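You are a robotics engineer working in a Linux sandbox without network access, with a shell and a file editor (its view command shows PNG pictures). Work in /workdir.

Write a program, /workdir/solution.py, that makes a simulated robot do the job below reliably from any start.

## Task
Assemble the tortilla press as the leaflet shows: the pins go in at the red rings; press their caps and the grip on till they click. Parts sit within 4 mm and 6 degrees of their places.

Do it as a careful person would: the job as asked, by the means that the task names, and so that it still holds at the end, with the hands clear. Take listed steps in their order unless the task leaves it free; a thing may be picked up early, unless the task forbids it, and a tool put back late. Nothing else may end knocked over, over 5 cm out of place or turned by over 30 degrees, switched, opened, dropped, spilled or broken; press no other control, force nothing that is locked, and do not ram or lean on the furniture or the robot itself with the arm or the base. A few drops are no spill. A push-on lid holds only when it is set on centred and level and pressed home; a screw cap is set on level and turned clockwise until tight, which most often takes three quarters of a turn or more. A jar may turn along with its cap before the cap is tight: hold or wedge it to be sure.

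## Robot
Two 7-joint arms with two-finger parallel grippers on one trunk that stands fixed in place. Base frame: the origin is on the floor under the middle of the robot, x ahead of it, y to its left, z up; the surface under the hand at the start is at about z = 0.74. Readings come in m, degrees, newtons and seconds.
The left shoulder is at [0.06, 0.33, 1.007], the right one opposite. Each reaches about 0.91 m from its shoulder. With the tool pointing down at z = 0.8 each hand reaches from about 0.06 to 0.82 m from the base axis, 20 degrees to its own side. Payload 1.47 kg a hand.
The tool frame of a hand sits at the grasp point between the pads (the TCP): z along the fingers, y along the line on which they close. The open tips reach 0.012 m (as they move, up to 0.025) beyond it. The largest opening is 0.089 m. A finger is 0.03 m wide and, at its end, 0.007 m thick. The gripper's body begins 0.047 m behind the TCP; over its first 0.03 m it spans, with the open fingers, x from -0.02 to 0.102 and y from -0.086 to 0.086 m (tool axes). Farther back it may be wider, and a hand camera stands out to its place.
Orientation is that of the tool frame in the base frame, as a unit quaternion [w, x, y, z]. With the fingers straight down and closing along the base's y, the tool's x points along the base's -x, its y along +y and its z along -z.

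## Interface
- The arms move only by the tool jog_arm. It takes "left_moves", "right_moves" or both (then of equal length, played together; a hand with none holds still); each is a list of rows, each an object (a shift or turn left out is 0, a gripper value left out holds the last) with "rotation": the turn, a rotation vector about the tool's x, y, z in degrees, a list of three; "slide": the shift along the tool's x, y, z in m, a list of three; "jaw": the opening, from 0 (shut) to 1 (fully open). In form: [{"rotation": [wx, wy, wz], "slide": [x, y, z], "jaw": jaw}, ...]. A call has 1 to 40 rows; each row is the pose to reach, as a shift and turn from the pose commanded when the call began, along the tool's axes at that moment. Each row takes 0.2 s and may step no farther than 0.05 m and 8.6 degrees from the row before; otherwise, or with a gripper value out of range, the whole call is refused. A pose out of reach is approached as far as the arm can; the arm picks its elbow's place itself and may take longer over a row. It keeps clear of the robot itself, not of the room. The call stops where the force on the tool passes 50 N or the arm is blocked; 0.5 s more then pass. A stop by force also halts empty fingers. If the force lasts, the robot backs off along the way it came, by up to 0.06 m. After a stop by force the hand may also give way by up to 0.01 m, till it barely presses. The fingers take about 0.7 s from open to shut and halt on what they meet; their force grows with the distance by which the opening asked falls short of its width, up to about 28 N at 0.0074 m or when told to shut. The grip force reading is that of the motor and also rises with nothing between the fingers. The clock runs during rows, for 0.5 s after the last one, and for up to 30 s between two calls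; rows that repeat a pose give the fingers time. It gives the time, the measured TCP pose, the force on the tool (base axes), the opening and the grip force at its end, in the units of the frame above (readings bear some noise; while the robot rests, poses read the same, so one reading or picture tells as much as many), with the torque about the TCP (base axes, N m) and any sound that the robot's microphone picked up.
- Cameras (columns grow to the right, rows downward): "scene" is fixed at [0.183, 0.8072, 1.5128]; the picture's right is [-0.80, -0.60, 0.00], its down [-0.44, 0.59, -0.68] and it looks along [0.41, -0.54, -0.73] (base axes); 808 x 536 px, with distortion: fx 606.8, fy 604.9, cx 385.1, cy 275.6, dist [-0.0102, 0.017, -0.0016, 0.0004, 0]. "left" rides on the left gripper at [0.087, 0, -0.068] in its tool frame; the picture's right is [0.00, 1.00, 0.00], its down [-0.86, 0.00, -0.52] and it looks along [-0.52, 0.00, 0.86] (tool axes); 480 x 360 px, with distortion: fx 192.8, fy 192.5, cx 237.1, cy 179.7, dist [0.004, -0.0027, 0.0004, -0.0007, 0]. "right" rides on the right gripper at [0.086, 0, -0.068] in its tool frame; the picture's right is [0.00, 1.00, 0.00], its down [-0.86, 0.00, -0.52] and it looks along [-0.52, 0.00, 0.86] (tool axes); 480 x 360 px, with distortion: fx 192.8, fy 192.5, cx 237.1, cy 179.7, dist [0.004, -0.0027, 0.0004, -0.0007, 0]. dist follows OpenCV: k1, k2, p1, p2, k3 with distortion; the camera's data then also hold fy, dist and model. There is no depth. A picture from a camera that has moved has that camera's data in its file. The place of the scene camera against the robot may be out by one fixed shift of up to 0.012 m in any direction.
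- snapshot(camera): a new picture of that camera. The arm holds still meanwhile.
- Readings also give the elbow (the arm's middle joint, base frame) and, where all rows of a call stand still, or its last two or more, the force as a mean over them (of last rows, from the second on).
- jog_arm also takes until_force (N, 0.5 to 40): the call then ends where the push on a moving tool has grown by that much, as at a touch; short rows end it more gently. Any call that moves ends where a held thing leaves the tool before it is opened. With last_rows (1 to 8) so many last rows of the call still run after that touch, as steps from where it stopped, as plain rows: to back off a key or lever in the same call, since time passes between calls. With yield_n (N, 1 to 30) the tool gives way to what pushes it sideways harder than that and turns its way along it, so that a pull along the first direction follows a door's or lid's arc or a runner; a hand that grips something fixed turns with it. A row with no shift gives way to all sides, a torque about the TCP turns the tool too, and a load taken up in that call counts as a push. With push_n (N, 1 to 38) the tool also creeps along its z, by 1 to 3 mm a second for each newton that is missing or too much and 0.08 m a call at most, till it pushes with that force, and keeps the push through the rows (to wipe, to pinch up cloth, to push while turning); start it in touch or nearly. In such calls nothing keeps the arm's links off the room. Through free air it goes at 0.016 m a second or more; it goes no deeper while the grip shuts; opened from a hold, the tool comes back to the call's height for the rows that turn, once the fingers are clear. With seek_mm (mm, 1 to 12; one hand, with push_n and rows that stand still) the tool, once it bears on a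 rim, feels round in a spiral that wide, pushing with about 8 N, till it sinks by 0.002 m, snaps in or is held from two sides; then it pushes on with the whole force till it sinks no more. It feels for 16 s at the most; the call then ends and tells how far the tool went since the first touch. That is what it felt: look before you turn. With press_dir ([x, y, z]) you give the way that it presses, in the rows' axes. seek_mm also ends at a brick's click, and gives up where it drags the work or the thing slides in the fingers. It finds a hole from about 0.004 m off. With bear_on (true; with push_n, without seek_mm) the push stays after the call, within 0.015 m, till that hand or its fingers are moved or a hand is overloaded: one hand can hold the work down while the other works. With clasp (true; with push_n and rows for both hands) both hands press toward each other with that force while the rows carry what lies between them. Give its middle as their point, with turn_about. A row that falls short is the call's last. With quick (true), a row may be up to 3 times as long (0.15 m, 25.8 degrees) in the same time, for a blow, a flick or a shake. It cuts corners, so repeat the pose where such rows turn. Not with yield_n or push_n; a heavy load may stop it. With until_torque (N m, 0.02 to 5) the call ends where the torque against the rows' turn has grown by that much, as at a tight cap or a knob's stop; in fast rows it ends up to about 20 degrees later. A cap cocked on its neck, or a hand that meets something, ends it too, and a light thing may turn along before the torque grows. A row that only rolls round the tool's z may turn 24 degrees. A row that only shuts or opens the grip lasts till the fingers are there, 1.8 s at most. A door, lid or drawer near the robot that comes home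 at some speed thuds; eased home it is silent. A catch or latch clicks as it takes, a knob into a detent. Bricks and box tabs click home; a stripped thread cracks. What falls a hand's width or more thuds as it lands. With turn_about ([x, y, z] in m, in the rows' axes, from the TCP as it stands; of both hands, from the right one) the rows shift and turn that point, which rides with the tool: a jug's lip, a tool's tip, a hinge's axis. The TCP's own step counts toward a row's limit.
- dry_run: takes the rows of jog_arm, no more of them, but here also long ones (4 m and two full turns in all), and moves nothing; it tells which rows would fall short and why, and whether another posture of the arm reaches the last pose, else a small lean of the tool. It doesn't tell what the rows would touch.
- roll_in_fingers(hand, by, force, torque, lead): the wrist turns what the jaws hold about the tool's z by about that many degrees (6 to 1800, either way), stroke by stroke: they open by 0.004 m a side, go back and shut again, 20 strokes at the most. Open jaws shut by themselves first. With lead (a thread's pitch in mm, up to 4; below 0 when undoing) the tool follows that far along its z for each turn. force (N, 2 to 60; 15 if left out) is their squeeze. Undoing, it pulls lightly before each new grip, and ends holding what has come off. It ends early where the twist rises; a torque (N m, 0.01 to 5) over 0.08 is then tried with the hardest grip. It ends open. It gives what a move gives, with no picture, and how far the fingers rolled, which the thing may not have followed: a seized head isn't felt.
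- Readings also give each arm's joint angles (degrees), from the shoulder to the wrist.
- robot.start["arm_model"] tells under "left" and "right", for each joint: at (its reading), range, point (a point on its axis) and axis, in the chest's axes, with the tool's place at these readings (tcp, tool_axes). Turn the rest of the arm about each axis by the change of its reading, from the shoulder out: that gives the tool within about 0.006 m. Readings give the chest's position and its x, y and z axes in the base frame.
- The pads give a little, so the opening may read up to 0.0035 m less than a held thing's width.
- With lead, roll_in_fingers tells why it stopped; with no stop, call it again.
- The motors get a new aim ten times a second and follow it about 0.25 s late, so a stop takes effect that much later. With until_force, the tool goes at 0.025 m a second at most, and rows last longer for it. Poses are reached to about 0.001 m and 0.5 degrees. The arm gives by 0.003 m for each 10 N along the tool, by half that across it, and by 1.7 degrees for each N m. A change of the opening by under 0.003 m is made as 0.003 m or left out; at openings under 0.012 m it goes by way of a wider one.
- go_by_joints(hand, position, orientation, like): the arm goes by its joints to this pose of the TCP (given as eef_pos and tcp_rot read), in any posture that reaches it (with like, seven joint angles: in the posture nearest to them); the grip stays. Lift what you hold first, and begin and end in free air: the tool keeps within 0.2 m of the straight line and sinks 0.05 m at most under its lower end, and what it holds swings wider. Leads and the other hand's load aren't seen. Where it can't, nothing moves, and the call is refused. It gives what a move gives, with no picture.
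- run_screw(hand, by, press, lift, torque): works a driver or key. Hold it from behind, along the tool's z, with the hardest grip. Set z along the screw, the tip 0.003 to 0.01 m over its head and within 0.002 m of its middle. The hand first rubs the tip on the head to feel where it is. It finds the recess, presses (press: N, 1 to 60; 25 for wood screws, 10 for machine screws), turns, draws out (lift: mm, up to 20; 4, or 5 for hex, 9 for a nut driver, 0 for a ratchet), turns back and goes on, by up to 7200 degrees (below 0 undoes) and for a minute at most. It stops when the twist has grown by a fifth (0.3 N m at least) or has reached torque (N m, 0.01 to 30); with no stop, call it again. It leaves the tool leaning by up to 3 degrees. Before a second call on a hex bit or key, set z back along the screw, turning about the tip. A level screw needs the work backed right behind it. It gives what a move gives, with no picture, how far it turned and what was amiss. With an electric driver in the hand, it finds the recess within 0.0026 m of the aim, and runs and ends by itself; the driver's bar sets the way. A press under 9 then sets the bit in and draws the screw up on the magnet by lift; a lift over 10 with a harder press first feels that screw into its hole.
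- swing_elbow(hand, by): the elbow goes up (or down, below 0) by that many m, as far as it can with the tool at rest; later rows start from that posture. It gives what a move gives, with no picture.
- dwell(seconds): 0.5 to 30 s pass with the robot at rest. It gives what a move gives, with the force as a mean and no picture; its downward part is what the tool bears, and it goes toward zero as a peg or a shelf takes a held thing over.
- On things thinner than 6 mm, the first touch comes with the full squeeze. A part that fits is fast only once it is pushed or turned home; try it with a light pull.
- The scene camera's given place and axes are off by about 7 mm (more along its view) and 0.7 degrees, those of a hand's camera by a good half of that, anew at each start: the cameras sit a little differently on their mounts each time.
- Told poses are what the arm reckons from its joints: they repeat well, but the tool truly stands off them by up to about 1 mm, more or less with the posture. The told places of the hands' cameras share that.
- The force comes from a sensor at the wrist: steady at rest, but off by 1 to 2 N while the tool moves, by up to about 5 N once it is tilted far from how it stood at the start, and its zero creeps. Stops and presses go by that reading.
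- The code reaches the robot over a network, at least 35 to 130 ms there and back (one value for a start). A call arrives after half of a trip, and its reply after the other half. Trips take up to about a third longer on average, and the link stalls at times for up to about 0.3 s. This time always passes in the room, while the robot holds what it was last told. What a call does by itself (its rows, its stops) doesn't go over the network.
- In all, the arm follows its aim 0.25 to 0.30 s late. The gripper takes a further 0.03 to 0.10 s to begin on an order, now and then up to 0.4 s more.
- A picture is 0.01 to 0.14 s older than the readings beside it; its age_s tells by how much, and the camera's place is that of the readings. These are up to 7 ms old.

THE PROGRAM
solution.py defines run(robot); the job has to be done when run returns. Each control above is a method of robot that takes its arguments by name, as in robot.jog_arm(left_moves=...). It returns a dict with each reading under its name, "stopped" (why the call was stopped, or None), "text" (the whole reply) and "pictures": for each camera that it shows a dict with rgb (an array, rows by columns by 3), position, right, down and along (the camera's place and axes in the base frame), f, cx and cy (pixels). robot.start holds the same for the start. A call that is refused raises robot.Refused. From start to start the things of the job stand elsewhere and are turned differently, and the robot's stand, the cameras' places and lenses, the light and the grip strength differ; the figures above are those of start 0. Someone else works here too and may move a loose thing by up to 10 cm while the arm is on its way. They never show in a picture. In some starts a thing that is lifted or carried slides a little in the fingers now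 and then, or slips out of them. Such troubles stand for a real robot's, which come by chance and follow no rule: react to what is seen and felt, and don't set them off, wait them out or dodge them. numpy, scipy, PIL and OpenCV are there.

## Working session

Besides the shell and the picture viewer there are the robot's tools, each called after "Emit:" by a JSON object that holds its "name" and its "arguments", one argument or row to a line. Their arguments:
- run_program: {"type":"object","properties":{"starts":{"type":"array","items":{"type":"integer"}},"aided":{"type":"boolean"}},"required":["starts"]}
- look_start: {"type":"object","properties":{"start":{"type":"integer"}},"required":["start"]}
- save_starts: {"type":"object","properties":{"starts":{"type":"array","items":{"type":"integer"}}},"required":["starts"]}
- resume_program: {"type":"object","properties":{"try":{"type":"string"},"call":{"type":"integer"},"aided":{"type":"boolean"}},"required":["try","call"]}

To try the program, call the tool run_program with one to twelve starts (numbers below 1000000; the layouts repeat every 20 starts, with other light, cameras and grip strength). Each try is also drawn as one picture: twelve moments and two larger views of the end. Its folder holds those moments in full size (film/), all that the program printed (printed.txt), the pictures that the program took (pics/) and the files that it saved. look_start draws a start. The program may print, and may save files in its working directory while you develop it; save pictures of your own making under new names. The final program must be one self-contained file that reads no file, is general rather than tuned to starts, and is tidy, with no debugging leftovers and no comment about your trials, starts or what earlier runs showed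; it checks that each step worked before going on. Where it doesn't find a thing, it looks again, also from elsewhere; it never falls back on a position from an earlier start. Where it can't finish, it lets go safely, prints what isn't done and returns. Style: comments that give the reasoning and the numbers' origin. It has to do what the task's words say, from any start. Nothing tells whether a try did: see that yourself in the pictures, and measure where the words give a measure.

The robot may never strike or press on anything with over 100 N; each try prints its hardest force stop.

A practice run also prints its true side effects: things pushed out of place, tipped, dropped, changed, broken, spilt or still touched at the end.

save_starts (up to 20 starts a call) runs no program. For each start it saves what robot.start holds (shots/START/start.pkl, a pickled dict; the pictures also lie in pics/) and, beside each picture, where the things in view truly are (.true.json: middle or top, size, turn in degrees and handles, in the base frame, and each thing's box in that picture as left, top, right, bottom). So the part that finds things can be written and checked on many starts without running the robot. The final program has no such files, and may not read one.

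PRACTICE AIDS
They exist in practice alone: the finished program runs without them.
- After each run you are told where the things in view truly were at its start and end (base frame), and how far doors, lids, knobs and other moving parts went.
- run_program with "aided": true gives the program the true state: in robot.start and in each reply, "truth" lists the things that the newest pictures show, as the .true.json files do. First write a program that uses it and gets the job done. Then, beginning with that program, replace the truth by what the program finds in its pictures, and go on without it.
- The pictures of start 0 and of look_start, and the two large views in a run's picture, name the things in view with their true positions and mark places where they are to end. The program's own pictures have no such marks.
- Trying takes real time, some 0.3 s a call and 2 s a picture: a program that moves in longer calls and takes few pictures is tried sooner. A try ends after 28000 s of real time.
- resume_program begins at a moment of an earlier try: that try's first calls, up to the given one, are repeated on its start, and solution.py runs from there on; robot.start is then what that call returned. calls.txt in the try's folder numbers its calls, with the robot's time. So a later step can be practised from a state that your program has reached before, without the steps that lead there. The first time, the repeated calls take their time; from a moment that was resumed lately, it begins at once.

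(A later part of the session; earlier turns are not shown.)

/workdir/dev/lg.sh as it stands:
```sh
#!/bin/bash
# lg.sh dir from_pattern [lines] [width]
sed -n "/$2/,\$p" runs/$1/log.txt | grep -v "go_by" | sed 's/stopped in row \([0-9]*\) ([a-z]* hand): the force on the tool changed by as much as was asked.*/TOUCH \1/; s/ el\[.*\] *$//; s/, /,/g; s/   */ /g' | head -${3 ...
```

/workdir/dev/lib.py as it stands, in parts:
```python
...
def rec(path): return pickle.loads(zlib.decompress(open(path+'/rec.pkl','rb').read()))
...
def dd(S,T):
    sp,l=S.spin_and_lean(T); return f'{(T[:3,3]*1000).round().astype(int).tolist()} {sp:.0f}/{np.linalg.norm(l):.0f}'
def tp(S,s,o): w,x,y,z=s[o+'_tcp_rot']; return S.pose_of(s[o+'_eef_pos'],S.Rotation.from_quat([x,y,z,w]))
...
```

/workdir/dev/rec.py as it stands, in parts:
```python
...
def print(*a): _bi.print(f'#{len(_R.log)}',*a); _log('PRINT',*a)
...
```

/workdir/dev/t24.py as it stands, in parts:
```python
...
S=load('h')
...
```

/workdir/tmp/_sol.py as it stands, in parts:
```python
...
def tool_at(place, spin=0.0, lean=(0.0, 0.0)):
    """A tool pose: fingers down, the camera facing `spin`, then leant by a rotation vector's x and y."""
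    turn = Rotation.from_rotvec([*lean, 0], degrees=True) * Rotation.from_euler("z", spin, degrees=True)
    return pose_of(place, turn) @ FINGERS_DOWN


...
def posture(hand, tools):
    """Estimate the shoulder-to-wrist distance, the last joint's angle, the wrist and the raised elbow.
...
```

View /workdir/runs/015_start74/film.png

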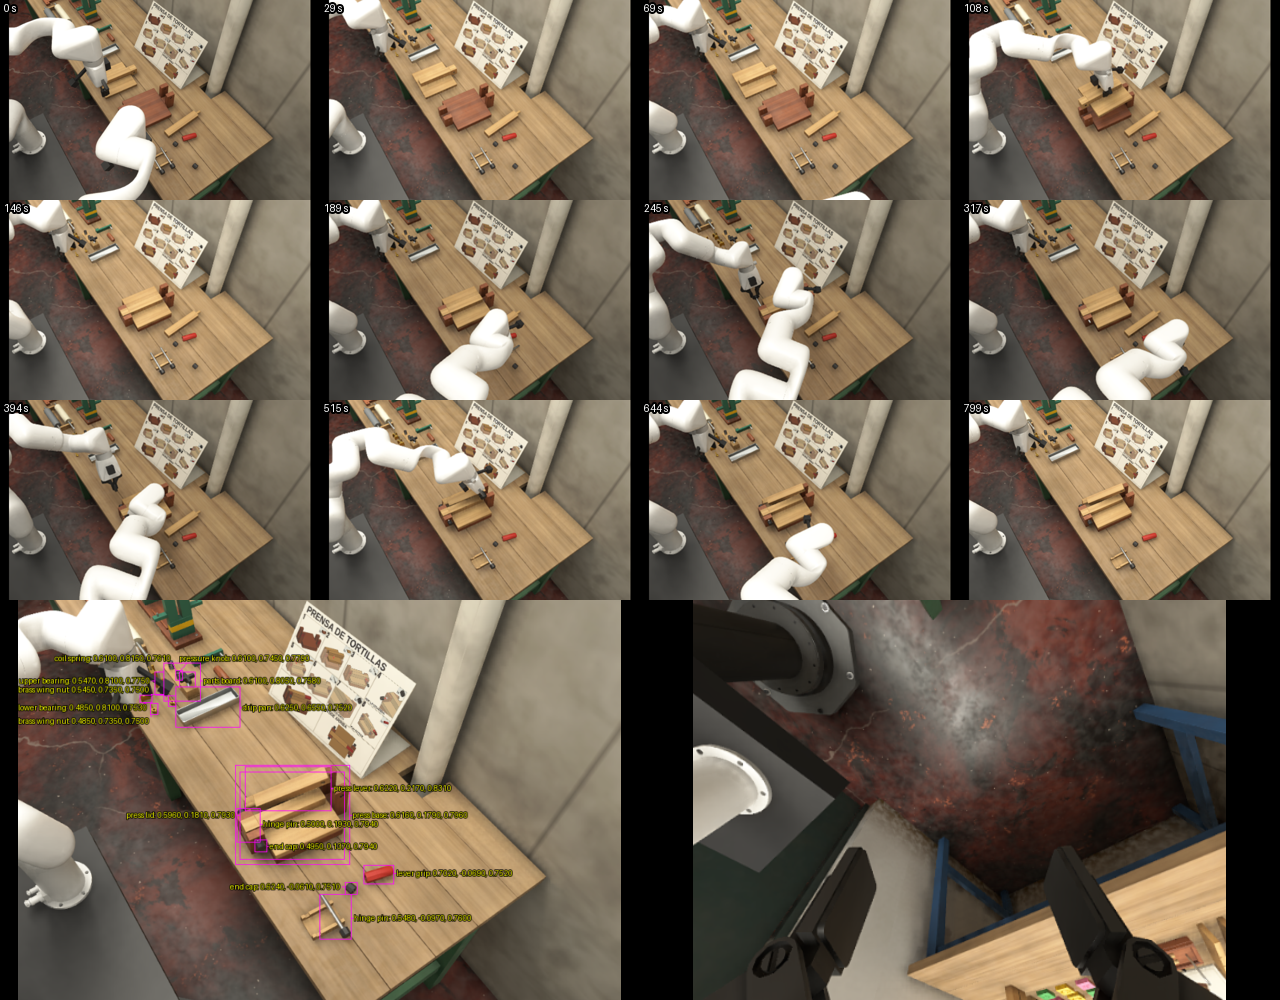

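```bash
cd /workdir && python dev/show.py runs/015_start74 1.4 2 204 207 210 214 248 251 && cat dev/lib.py dev/t24.py && sed -n '/# 201 /,/# 219 /p' runs/015_start74/log.txt | cut -c1-150 | head -70
```

```text
import sys,glob,pickle,json,os,time
ns={}
def load(upto='z'):
    src=''.join(open(f).read() for f in sorted(glob.glob('/workdir/src/*.py')) if os.path.basename(f)[0]<=upto)
    open('/workdir/tmp/_sol.py','w').write(src); sys.path.insert(0,'/workdir/tmp')
    import _sol; return _sol
def truth(i):
    th={}
    for c in('scene','left','right'):
        for t in json.load(open(f'/workdir/shots/{i%20}/pics/000_{c}.true.json'))['things']: th[t['name'],tuple(t['centre'])]=t
    return list(th.values())
import numpy as np, cv2
def overlay(S,view,things,scale=3,extra=()):
    im=cv2.resize(np.clip(view.image,0,255).astype(np.uint8)[...,::-1],None,fx=scale,fy=scale,interpolation=cv2.INTER_CUBIC)
    for k,(sh,T) in enumerate(things):
        i=S.visible_edges(view,sh,T,[t for j,t in enumerate(things) if j!=k])
        for u in view.pixels(S.carry(T,sh.points[i])): cv2.circle(im,tuple(((u+.5)*scale-.5).round().astype(int)),1,(255,255,0),-1)
    for sh,T in extra:
        for u in view.pixels(S.carry(T,sh.points)): cv2.circle(im,tuple(((u+.5)*scale-.5).round().astype(int)),1,(255,0,255),-1)
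    return im
NAMES={'base':'press base','lid':'press lid','lever':'press lever','grip':'lever grip','pin':'hinge pin','cap':'end cap','pin rest':'pin rest'}
CENTRE={'lid':(0,.02,0),'lever':(0,.014,0),'pin':(.05,0,0)}; YAW={'pin':180,'cap':-99,'grip':-90}
def true_pose(S,name,t):
    z={'pin':.7603,'cap':.7505,'grip':.7525}.get(name,.74)
    return S.frame(*t['centre'][:2],z,t['yaw']+YAW.get(name,0))@S.frame(*-np.array(CENTRE.get(name,(0,0,0))))
def errors(S,w,i):
    out=[]
    for p in w.parts+[w.rest]:
        if p.pose is None: out.append(f'{p.name}:MISSING'); continue
        T=min((true_pose(S,p.name,t) for t in truth(i) if t['name']==NAMES[p.name]),key=lambda T:np.linalg.norm(T[:3,3]-p.pose[:3,3]))
        d=np.linalg.norm(T[:3,3]-p.pose[:3,3])*1000; a=S.wrap(S.heading(p.pose[:,0])-S.heading(T[:,0]))
        if p.name in('cap','grip','pin rest'): a=(a+90)%180-90
        out.append(f'{p.name[-4:]}:{d:.1f}/{a:.0f}'+('!!' if d>5 or abs(a)>(8 if p.name!='cap' else 99) else ''))
    return ' '.join(out)
import zlib
def rec(path): return pickle.loads(zlib.decompress(open(path+'/rec.pkl','rb').read()))
class _Stop(BaseException): pass
class Fake:
    """Replays a run's replies; after `upto` calls it stops, or (free) pretends that moves succeed."""
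    class Refused(Exception): pass
    def __init__(s,start,log,upto): s.start,s.log,s.upto,s.n=start,log,upto,0
    def __getattr__(s,name):
        def call(**k):
            if s.n>=s.upto or s.log[s.n][0]!=name: raise _Stop(name)
            s.n+=1; r=s.log[s.n-1][2]
            if isinstance(r,str): raise s.Refused(r)
            return r
        return call
def job_at(S,run,upto):
    """The state of a run after so many calls, as a job of the present code."""
    cache=f'/workdir/tmp/job_{run}_{upto}.pkl'; start,log=rec('/workdir/runs/'+run)
    if not os.path.exists(cache):
        src=open(f'/workdir/runs/{run}/solution.py').read().split('# ---- development recorder')[0]; ns={'print':lambda *a:None}; exec(src,ns)
        jobs=[]; init=ns['Assembly'].__init__
        def keep(self,robot): jobs.append(self); init(self,robot)
        ns['Assembly'].__init__=keep; f=Fake(start,log,upto)
        try: ns['run'](f)
        except _Stop: pass
        j=jobs[0]; w=j.world; assert f.n==upto,f.n
        pickle.dump(dict(parts=[{k:v for k,v in vars(p).items() if k not in('kind','shape')} for p in w.parts+[w.rest]],mounted=[w.parts.index(p) for p in w.mounted],cams={h:(c.offset,c.wood) for h,c in j.cameras.items()},
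             room=[(sh.solids,T) for sh,T in w.room],inland=w.inland,bare=w.bare,arms={k:v for k,v in vars(j.arms).items() if k!='robot'},busy=j.busy),open(cache,'wb'))
    st=pickle.load(open(cache,'rb')); job=S.Assembly(Fake(start,log,0)); w=job.world
    for p,d in zip(w.parts+[w.rest],st['parts']): vars(p).update(d)
    w.mounted=[w.parts[k] for k in st['mounted']]; vars(job.arms).update(st['arms']); job.busy=st['busy']
    for h,(o,wd) in st['cams'].items(): job.cameras[h].offset,job.cameras[h].wood=o,wd
    w.room=[(S.Shape(s,spacing=0.02 if k==2 else 1),T) for k,(s,T) in enumerate(st['room'])]; w.inland,w.bare=st['inland'],st['bare']; job.log=log
    return job
def view_at(S,job,n):
    name,k,r=job.log[n-1]; c=k['camera']; last=[x[2] for x in job.log[:n] if x[0] in('jog_arm','go_by_joints','swing_elbow') and not isinstance(x[2],str)][-1]; o=S.OTHER[c]
    w,x,y,z=last[o+'_tcp_rot']; return S.View(r['pictures'][c],job.cameras[c],last[c+'_width'],(S.hand_shape(last[o+'_width']),S.pose_of(last[o+'_eef_pos'],S.Rotation.from_quat([x,y,z,w]))))
def dd(S,T):
    sp,l=S.spin_and_lean(T); return f'{(T[:3,3]*1000).round().astype(int).tolist()} {sp:.0f}/{np.linalg.norm(l):.0f}'
def tp(S,s,o): w,x,y,z=s[o+'_tcp_rot']; return S.pose_of(s[o+'_eef_pos'],S.Rotation.from_quat([x,y,z,w]))
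def surveyed(S,run):
    """The survey of a recorded run, redone by the present code."""
    cache=f'/workdir/tmp/sv_{run}.pkl'
    if not os.path.exists(cache):
        s,log=rec('/workdir/runs/'+run); shots=[]; last=s
        for n,k,rr in log:
            if n in('jog_arm','go_by_joints') and not isinstance(rr,str): last=rr
            if n=='snapshot' and len(shots)<6: shots.append((k['camera'],rr['pictures'][k['camera']],tp(S,last,S.OTHER[k['camera']])))
        pickle.dump((s,shots),open(cache,'wb'))
    s,shots=pickle.load(open(cache,'rb'))
    class R: start=s
    job=S.Assembly(R); views=[S.View(p,job.cameras[c],.089,(S.hand_shape(.089),T)) for c,p,T in shots]
    job.sweep=lambda:views; job.locate=lambda p:None; job.survey(); return job,views
def cached(S,run):
    """(job with the cached survey result, views)"""
    s,shots=pickle.load(open(f'/workdir/tmp/sv_{run}.pkl','rb')); res=pickle.load(open(f'/workdir/tmp/svres_{run}.pkl','rb'))
    class R: start=s
    job=S.Assembly(R); w=job.world
    for h in S.SIDE: job.cameras[h].offset,job.cameras[h].wood=res['cams'][h]
    for p,T in zip(w.parts+[w.rest],res['poses']): p.pose=T
    return job,[S.View(p,job.cameras[c],.089,(S.hand_shape(.089),T)) for c,p,T in shots]
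def true_way(S,p,i):
    T=min((true_pose(S,p.name,t) for t in truth(i) if t['name']==NAMES[p.name]),key=lambda T:np.linalg.norm(T[:3,3]-p.pose[:3,3]))
    return p.pose@S.frame(yaw=90*round(S.heading((np.linalg.inv(p.pose)@T)[:,0])/90))
RUNS=lambda:sorted(os.path.basename(f)[6:-4] for f in glob.glob('/workdir/tmp/svres_*.pkl'))
def shots_after(run,tag):
    """Call numbers of the snapshots that follow a log line starting with tag, up to the next capital tag."""
    out=[]; on=False
    for l in open(f'/workdir/runs/{run}/log.txt'):
        if l.strip().startswith(tag): on=True
        elif l.strip()[:3].isupper() and l.strip()[0].isalpha(): on=False
        elif on and ' snap ' in l: out.append(int(l.split()[1]))
    return out
def view_in(S,run,n,_c={}):
    if _c.get('run')!=run: _c.update(run=run,log=rec('/workdir/runs/'+run)[1],st=pickle.load(open(f'/workdir/runs/{run}/state0.pkl','rb')),fits=pickle.load(open(f'/workdir/runs/{run}/fits.pkl','rb')))
    log=_c['log']; c=log[n-1][1]['camera']; cam=S.Camera(); cam.offset,cam.wood=_c['st']['cams'][c]
    last=[x[2] for x in log[:n] if x[0] in('jog_arm','go_by_joints','swing_elbow') and not isinstance(x[2],str)][-1]; o=S.OTHER[c]
    return S.View(log[n-1][2]['pictures'][c],cam,last[c+'_width'],(S.hand_shape(last[o+'_width']),tp(S,last,o))),[f for f in _c['fits'] if f[0]==n]
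# goal costs of the pins over recorded states
import os; os.environ['OMP_NUM_THREADS']=os.environ['OPENBLAS_NUM_THREADS']='1'
import sys; sys.path.insert(0,'dev')
from lib import *
S=load('h')
def job_state(run,k):
    st=pickle.load(open(f'runs/{run}/state{k}.pkl','rb')); cache=f'tmp/sv_{run}.pkl'
    s=pickle.load(open(cache,'rb'))[0] if os.path.exists(cache) else rec('runs/'+run)[0]
    class R: start=s
    job=S.Assembly(R); w=job.world
    for p,(T,f) in zip(w.parts+[w.rest],st['parts']): p.pose,p.front_known=T,f
    w.mounted=[w.parts[i] for i in st['mounted']]
    for h,(o,wd) in st['cams'].items(): job.cameras[h].offset,job.cameras[h].wood=o,wd
    w.room=[(S.Shape(s,spacing=0.02 if i==2 else 1),T) for i,(s,T) in enumerate(st['room'])]; w.inland,w.bare=st['inland']/1000,st['bare']/1000
    return job
if __name__=='__main__':
  for run in sorted(os.path.basename(d) for a in sys.argv[1:] for d in glob.glob(f'runs/{a}*')):
    job=job_state(run,1); P=job.planner; w=job.world; o=f'{run[-7:]} base {(w.base.pose[:2,3]*1000).round()} {S.heading(w.base.pose[:,0]):.0f}'
    for k in (1,4):
        seat=job.seats[k]; g=P.goal_for(seat); c=P.goal_costs(g,S.grasps_of(seat.part.kind)[0]); o+=f' | pin{k} L{c[0].min():.1f} R{c[1].min():.1f}'
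        if k==1: cost,plan=P.transfer(seat.part,seat.part.pose,g); o+=f' direct {cost:.1f} {plan and plan[0]}'
    print(o,'| press',[round(float(P.press_effort(w.base.pose,[s])),1) for s in job.seats if s.snaps],flush=True)
  # 201 t501 jog   L [649.3, 176.0, 908.2] 174/0 w0.0 F[-0.7, -0.1, -0.2] el[0.25, 0.29, 1.23] stopped in row 16 (left hand): the held thing left the 
PRINT lever: the lever slipped out of the fingers
 LOCATE lever
  # 203 t505 jog   L [640.3, 149.5, 919.2] 150/20 w88.8 F[-1.45, 0.13, -0.84] el[0.19, 0.3, 1.27] 
  # 204 snap left
      fit lever 0.04 [20.4, -6.1, 17.8] [124.5, 5.9, -124.5]
      fit lever 0.10 [19.4, 7.0, 17.8] [-126.6, 1.4, 126.6]
      fit lever 0.06 [3.7, 10.9, 0.1] [0.0, -0.0, -175.2]
      fit lever 0.03 [-5.5, 3.1, 17.8] [-4.6, 89.9, 4.6]
      fit lever 0.11 [-14.9, 8.6, 17.8] [-0.4, 90.0, 0.4]
      fit lever 0.13 [3.5, -4.1, 0.0] [-0.0, 0.0, 1.5]
      fit lever 0.09 [-15.8, -10.1, 17.8] [1.0, 90.0, -1.0]
      fit lever 0.08 [9.6, -1.3, 0.0] [0.0, -0.0, -4.5]
  # 206 t511 jog   L [576.7, 205.8, 932.5] -150/20 w88.8 F[-0.97, -0.52, -1.51] el[0.13, 0.32, 1.3] 
  # 207 snap left
      fit lever 0.10 [-13.7, -5.5, 17.8] [-3.1, 90.0, 3.1]
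      fit lever 0.20 [8.9, -0.0, 17.8] [126.3, 2.1, -126.3]
      fit lever 0.63 [-1.2, 1.8, -0.0] [-0.0, -0.0, 14.5]
      fit lever 0.14 [9.2, -0.0, 17.8] [125.2, 4.5, -125.2]
  # 209 t516 jog   L [667.9, 158.6, 907.9] -180/20 w88.8 F[-1.04, 0.4, -0.86] el[0.21, 0.29, 1.26] 
  # 210 snap left
      fit lever 0.06 [-2.3, 2.0, 0.0] [0.0, -0.0, 175.3]
      fit lever 0.04 [9.8, -4.2, -0.0] [0.0, -0.0, -175.6]
      fit lever 0.10 [9.1, -4.9, 17.8] [123.8, 7.4, -123.8]
  # 212 t522 jog   L [692.4, 134.8, 918.0] 120/40 w88.8 F[-1.76, 0.33, -1.27] el[0.21, 0.28, 1.26] 
  # 213 t524 jog 10.0  L [691.6, 135.7, 885.0] 120/40 w88.8 F[-1.57, 0.43, -1.11] 
  # 214 snap left
  # 215 t526 jog 10.0  L [691.9, 136.1, 918.6] 120/40 w88.8 F[-1.58, 0.38, -1.43] 
  # 217 t534 jog   L [718.0, 185.0, 903.7] -90/20 w88.8 F[-1.17, 0.13, -0.85] el[0.24, 0.26, 1.23] 
  # 218 t535 jog 10.0  L [717.1, 185.2, 897.7] -90/20 w88.8 F[-1.15, 0.22, -0.82] 
  # 219 snap left
```

View /workdir/tmp/a.png

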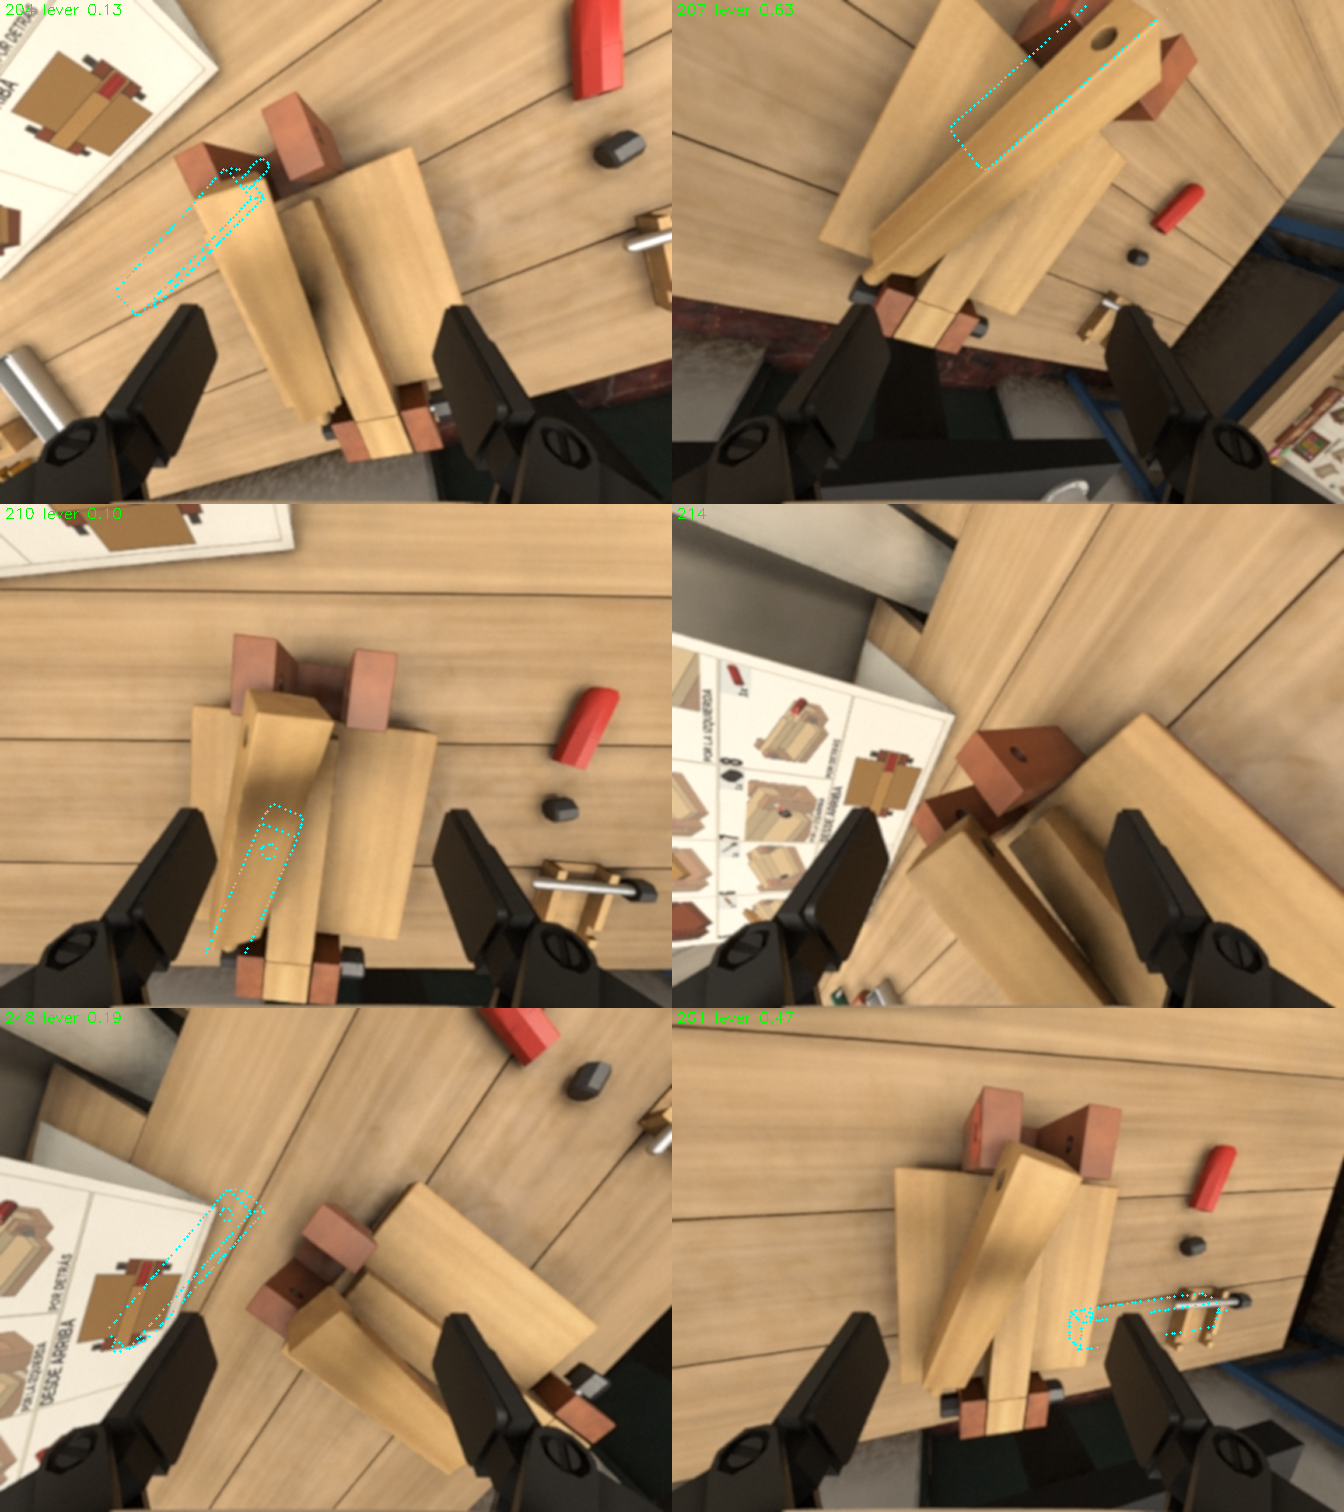

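```bash
cd /workdir && dev/lg.sh 015_start69 "STEP grip" 200 260 | grep -v "fit " | sed -n 20,62p; cat dev/t37.py; cat dev/ed.py; cat dev/build.sh; cat dev/x_drop.py
```

```text
 # 307 t716 jog L [730.2,162.8,908.7] -177/15 w24.8 F[0.44,0.06,-0.21]
 # 308 t719 jog 10.0 L [731.5,162.4,850.8] -177/15 w24.8 F[0.5,0.03,-0.3] 
 # 310 t724 jog R [615.8,-28.6,1026.1] -180/40 w88.7 F[0.88,1.24,0.36]
 # 311 snap right
 sight [43.3,2.9,0.4]
 PRESS [43.3,2.9,0.4]
 # 312 snap left
 line_up [-0.1,0.5,-0.0]
 # 314 t733 jog R [435.2,121.7,927.0] -21/40 w0.0 F[0.45,0.88,-0.02]
 # 315 t735 jog R [417.0,138.0,916.7] -5/41 w0.0 F[0.76,0.81,0.09]
 # 316 t739 jog 10.0 R [416.3,137.5,842.2] -5/41 w0.0 F[0.54,0.97,0.11] 
 # 317 t741 jog 4.0 R [441.3,139.6,842.0] -5/41 w0.0 F[0.4,0.98,0.16] 
 # 318 t746 jog 4.0 L [690.3,163.0,850.7] -176/14 w24.8 F[4.52,0.28,-0.87] TOUCH 19
 short 1.9
 # 319 t747 jog L [689.6,163.8,852.4] -176/15 w24.8 F[5.84,0.2,-0.55] R [439.3,140.2,841.0] -4/41 w0.0 F[-4.62,-0.31,0.41] 
 # 320 t749 jog L [689.2,163.8,854.4] -176/15 w24.8 F[10.45,-0.41,-0.25] R [439.4,140.9,840.2] -4/41 w0.0 F[-8.66,-2.89,0.52] 
 # 321 t750 jog L [688.5,164.6,856.5] -176/16 w24.8 F[14.81,-0.28,0.33] R [439.6,140.6,839.6] -4/40 w0.0 F[-12.93,-4.07,0.65] 
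 # 322 t752 jog L [687.4,164.7,858.2] -176/16 w24.8 F[19.34,-0.42,0.06] R [439.9,140.7,839.1] -4/40 w0.0 F[-17.51,-5.65,2.14] heard: snap
 # 323 t754 jog L [688.2,162.8,851.1] -176/14 w24.8 F[1.38,0.01,0.73] R [438.8,140.2,841.2] -5/41 w0.0 F[-0.11,1.04,0.16] 
 # 324 t755 jog L [688.2,162.8,851.1] -176/14 w29.1 F[0.4,0.04,0.11]
 # 325 t758 jog 10.0 L [677.6,162.3,894.4] -176/14 w29.1 F[0.38,0.02,-0.17] 
 # 326 t760 jog 10.0 R [419.3,139.0,841.6] -5/41 w0.0 F[0.9,0.95,0.12] 
 EXAMINE [-0.3,1.0,0.3]
 # 327 t763 jog 10.0 R [419.1,139.1,903.1] -5/41 w0.0 F[0.38,0.65,0.03] 
 # 328 dry right hand would fall short: row 18,19,20,21,22,23,24,25,26 (row 18: joint 5,7 at its end (1 is at the shoulder); short by 0.006 m and 2.0 degrees; another posture of the arm reaches the last pose)
 # 329 dry right hand would fall short: row 18,19,20,21,22,23,24,25,26 (row 18: joint 3,7 at its end (1 is at the shoulder); short by 0.031 m and 10.0 degrees; another posture of the arm reaches the last pose)
 # 330 dry right hand would fall short: row 17,18,19,20,21,22,23,24,25,26 (row 17: joint 3,7 at its end (1 is at the shoulder); short by 0.016 m and 5.0 degrees; another posture of the arm reaches the last pose)
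 # 331 dry right hand would fall short: row 16,17,18,19,20,21,22,23,24,25,26 (row 16: joint 3,7 at its end (1 is at the shoulder); short by 0.019 m and 6.0 degrees; another posture of the arm reaches the last pose)
 # 332 t765 swing_elbow R [419.1,139.0,903.2] -5/41 w0.0 F[0.2,1.0,-0.1] el[0.1,-0.16,1.25] right hand out of reach,approached as far as the arm can: row 1
 # 333 dry right hand would fall short: row 18,19,20,21,22,23,24,25,26 (row 18: joint 5,7 at its end (1 is at the shoulder); short by 0.005 m and 2.0 degrees; another posture of the arm reaches the last pose)
 # 334 dry right hand would fall short: row 18,19,20,21,22,23,24,25,26 (row 18: joint 3,7 at its end (1 is at the shoulder); short by 0.031 m and 10.0 degrees; another posture of the arm reaches the last pose)
 # 335 dry right hand would fall short: row 17,18,19,20,21,22,23,24,25,26 (row 17: joint 3,7 at its end (1 is at the shoulder); short by 0.016 m and 5.0 degrees; another posture of the arm reaches the last pose)
 # 336 dry right hand would fall short: row 16,17,18,19,20,21,22,23,24,25,26 (row 16: joint 3,7 at its end (1 is at the shoulder); short by 0.019 m and 6.0 degrees; another posture of the arm reaches the last pose)
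 # 337 t767 jog 10.0 L [677.5,162.3,902.8] -176/14 w29.1 F[0.53,-0.12,0.04] 
 # 339 t772 jog L [400.0,520.5,999.2] 130/0 w29.1 F[0.1,0.13,0.04]
 # 341 dry right hand would fall short: row 18,19,20,21,22,23,24,25,26 (row 18: joint 5,7 at its end (1 is at the shoulder); short by 0.005 m and 2.0 degrees; another posture of the arm reaches the last pose)
 # 342 dry right hand would fall short: row 18,19,20,21,22,23,24,25,26 (row 18: joint 3,7 at its end (1 is at the shoulder); short by 0.031 m and 10.0 degrees; another posture of the arm reaches the last pose)
 # 343 dry right hand would fall short: row 17,18,19,20,21,22,23,24,25,26 (row 17: joint 3,7 at its end (1 is at the shoulder); short by 0.016 m and 5.0 degrees; another posture of the arm reaches the last pose)
 # 344 dry right hand would fall short: row 16,17,18,19,20,21,22,23,24,25,26 (row 16: joint 3,7 at its end (1 is at the shoulder); short by 0.019 m and 6.0 degrees; another posture of the arm reaches the last pose)
 # 345 t775 swing_elbow R [419.4,138.9,903.4] -5/41 w0.0 F[0.6,0.4,0.1] el[0.12,-0.18,1.26] right hand out of reach,approached as far as the arm can: row 1
 # 346 dry right hand would fall short: row 18,19,20,21,22,23,24,25,26 (row 18: joint 5,7 at its end (1 is at the shoulder); short by 0.005 m and 2.0 degrees; another posture of the arm reaches the last pose)
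 # 347 dry right hand would fall short: row 18,19,20,21,22,23,24,25,26 (row 18: joint 3,7 at its end (1 is at the shoulder); short by 0.03 m and 10.0 degrees; another posture of the arm reaches the last pose)
 # 348 dry right hand would fall short: row 17,18,19,20,21,22,23,24,25,26 (row 17: joint 3,7 at its end (1 is at the shoulder); short by 0.016 m and 5.0 degrees; another posture of the arm reaches the last pose)
import sys,re; sys.path.insert(0,'dev')
from t24 import *
for run in sorted(os.path.basename(d) for a in sys.argv[1:] for d in glob.glob(f'runs/{a}*')):
    L=open(f'runs/{run}/log.txt').read().split('\n')
    try: a=L.index("STEP lid's pin")
    except ValueError: continue
    job=job_state(run,1); w=job.world
    seg=[]
    for l in L[a:]:
        if 'EXAMINE' in l: break
        seg.append(l)
    plan=[l for l in seg if 'PLAN' in l][-1]; calls=[int(l.split()[1]) for l in seg if 'jog 6.0' in l]; shorts=[float(l.split()[1]) for l in seg if l.strip().startswith('short')]
    if not calls or len(calls)>9: continue
    log=rec('runs/'+run)[1]; h='right' if ' right ' in plan else 'left'; o=''
    for c,s in zip(calls,shorts):
        if s<70:
            T=tp(S,log[c-1][2],h); R=np.linalg.inv(w.base.pose)@T
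            o+=f" [s{s:.0f} gap{S.gap(S.hand_shape(.021),T,[(w.lid.shape,w.lid.pose)])*1000:.1f} y{R[1,3]*1000:.1f} z{R[2,3]*1000:.1f}]"
    print(run,plan.split()[-2],f"lidy{(np.linalg.inv(w.base.pose)@w.lid.pose)[1,3]*1000:.1f}",o,flush=True)
def edit(p,*pairs):
    s=open(p).read()
    for a,b in pairs:
        if isinstance(a,tuple):
            assert s.count(a[0])==1,(p,s.count(a[0]),a[0]); i=s.index(a[0]); j=s.index(a[1],i) if a[1] else len(s); s=s[:i]+b+s[j:]
        else:
            assert s.count(a)==1,(p,s.count(a),a); s=s.replace(a,b)
    open(p,'w').write(s)
#!/bin/bash
# build.sh final | dev [experiment]
cd /workdir
if [ "$1" = final ]; then cat src/*.py | grep -v '# DEV$' > solution.py
else cat src/*.py > solution.py; grep -q '^def run' solution.py || echo 'def run(robot): pass' >> solution.py; cat dev/rec.py $2 >> solution.py; fi
python -m py_compile solution.py && wc -l solution.py
_pick=Handler.pick
def _dropping(self,part,hand,grasp,width):
    _pick(self,part,hand,grasp,width)
    if not hasattr(self,'_rng'): self._rng=np.random.default_rng(int(self.robot.start['pictures']['left']['rgb'].sum())%2**31); self._dropped=set()
    if part is self.world.base or id(part) in self._dropped: return
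    self._dropped.add(id(part)); r=self._rng
    if r.random()<(0.7 if part is self.world.lid else 0.1): return
    tool=self.arms.tool[hand]; top=self.aloft(hand,tool)
    if r.random()<0.6: self.creep(hand,[between(tool,top,r.uniform(0.25,1))]); how='lift'
    else:
        s=r.uniform(0.2,1); to=self.seat_of(part).target()[:3,3]; how=f'carry {s:.2f}'
        goal=shifted(top,s*(to-part.pose[:3,3])*(1,1,0))@frame(yaw=r.uniform(-30,30)*s)
        try: self.travel(hand,goal)
        except Setback: pass
    print('DROP',part.name,how,(part.pose[:3,3]*1000).round().tolist())
    self.arms.set_jaw(hand,width+0.02); self.arms.set_jaw(hand,0); self.track()
Handler.pick=_dropping
```

```bash
cd /workdir && cat > dev/t38.py <<'E'
import sys; sys.path.insert(0,'dev')
from t24 import *
s,log=rec('runs/015_start69')
for n in (306,310,314,315,317,327,332,345):
    r=log[n-1][2]
    if 'right_joint angles' in r: T=tp(S,r,'right'); print(n,log[n-1][0],dd(S,T),r['right_joint angles'],r['right_elbow'],round(float(S.posture('right',T)[1])))
print(log[313-1][0],log[313-1][2]['text'][-300:])
print([ (j['range']) for j in s['arm_model']['right']['joints']] if 'joints' in s['arm_model']['right'] else s['arm_model']['right'])
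for n in (328,): print(np.round([r['rotation'] for r in log[n-1][1]['right_moves']]).tolist())
spot=S.tool_at((0.4,-.52,1),-130); print(S.posture('right',spot)[1])
E
python dev/t38.py
```

```text
310 jog_arm [616, -29, 1026] -180/40 [-0.8, 21.8, 21.6, 90.4, 35.0, 60.2, 3.0] [0.214, -0.3132, 1.2609] 5
314 jog_arm [435, 122, 927] -21/40 [39.0, 9.3, 7.7, 131.4, -27.3, -0.6, -85.4] [0.132, -0.2622, 1.2882] -104
315 jog_arm [417, 138, 917] -5/41 [59.0, 11.4, -12.5, 128.0, -55.5, -0.6, -71.9] [0.1251, -0.243, 1.2839] -100
317 jog_arm [441, 140, 842] -5/41 [90.0, 37.3, -54.4, 118.7, -71.2, -24.8, -42.4] [0.1032, -0.128, 1.222] -76
327 jog_arm [419, 139, 903] -5/41 [97.0, 30.8, -61.0, 110.7, -107.8, -24.1, -6.3] [0.084, -0.1539, 1.2461] -98
332 swing_elbow [419, 139, 903] -5/41 [92.6, 28.0, -54.5, 109.1, -116.3, -21.2, 0.4] [0.095, -0.1639, 1.251] -99
345 swing_elbow [419, 139, 903] -5/41 [77.5, 23.9, -29.9, 101.7, -160.4, -17.0, 42.1] [0.1199, -0.1791, 1.2561] -98
dry_run every row is in reach
{'at': [55.82, -10.8, -26.1, 112.96, -4.85, 76.79, -148.77], 'range': [[-175.0, 175.0], [-116.0, 118.0], [-175.0, 175.0], [-3.0, 181.0], [-175.0, 175.0], [-95.0, 178.0], [-175.0, 175.0]], 'point': [[0.06, -0.33, 0.0], [0.06, -0.33, 0.0], [0.0292, -0.3754, 0.2878], [0.0743, -0.3501, 0.2966], [0.3779, -0.1737, 0.2937], [0.3779, -0.1737, 0.2937], [0.4429, -0.1342, 0.1967]], 'axis': [[0.0, 0.0, 1.0], [-0.8273, 0.5617, 0.0], [-0.1053, -0.155, 0.9823], [-0.5002, 0.862, 0.0825], [0.8325, 0.5049, -0.2281], [-0.5185, 0.8551, 0.0002], [0.0003, 0.0004, -1.0]], 'slides': [False, False, False, False, False, False, False], 'tcp': [0.4429, -0.1341, 0.0469], 'tool_axes': [[-1.0, 0.0001, -0.0003], [0.0001, 1.0, 0.0004], [0.0003, 0.0004, -1.0]]}
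[[0.0, 0.0, 0.0], [1.0, 1.0, -10.0], [2.0, 3.0, -20.0], [3.0, 4.0, -31.0], [4.0, 6.0, -41.0], [4.0, 8.0, -51.0], [4.0, 11.0, -61.0], [3.0, 13.0, -71.0], [2.0, 15.0, -81.0], [1.0, 18.0, -91.0], [-1.0, 20.0, -101.0], [-3.0, 23.0, -111.0], [-5.0, 26.0, -121.0], [-8.0, 28.0, -130.0], [-12.0, 30.0, -140.0], [-17.0, 33.0, -149.0], [-22.0, 35.0, -158.0], [-28.0, 36.0, -167.0], [-34.0, 38.0, -176.0], [-42.0, 38.0, -185.0], [-50.0, 39.0, -193.0], [-60.0, 38.0, -200.0], [-71.0, 37.0, -207.0], [-83.0, 34.0, -213.0], [-83.0, 34.0, -213.0], [-83.0, 34.0, -213.0]]
-79.19748604606447
```

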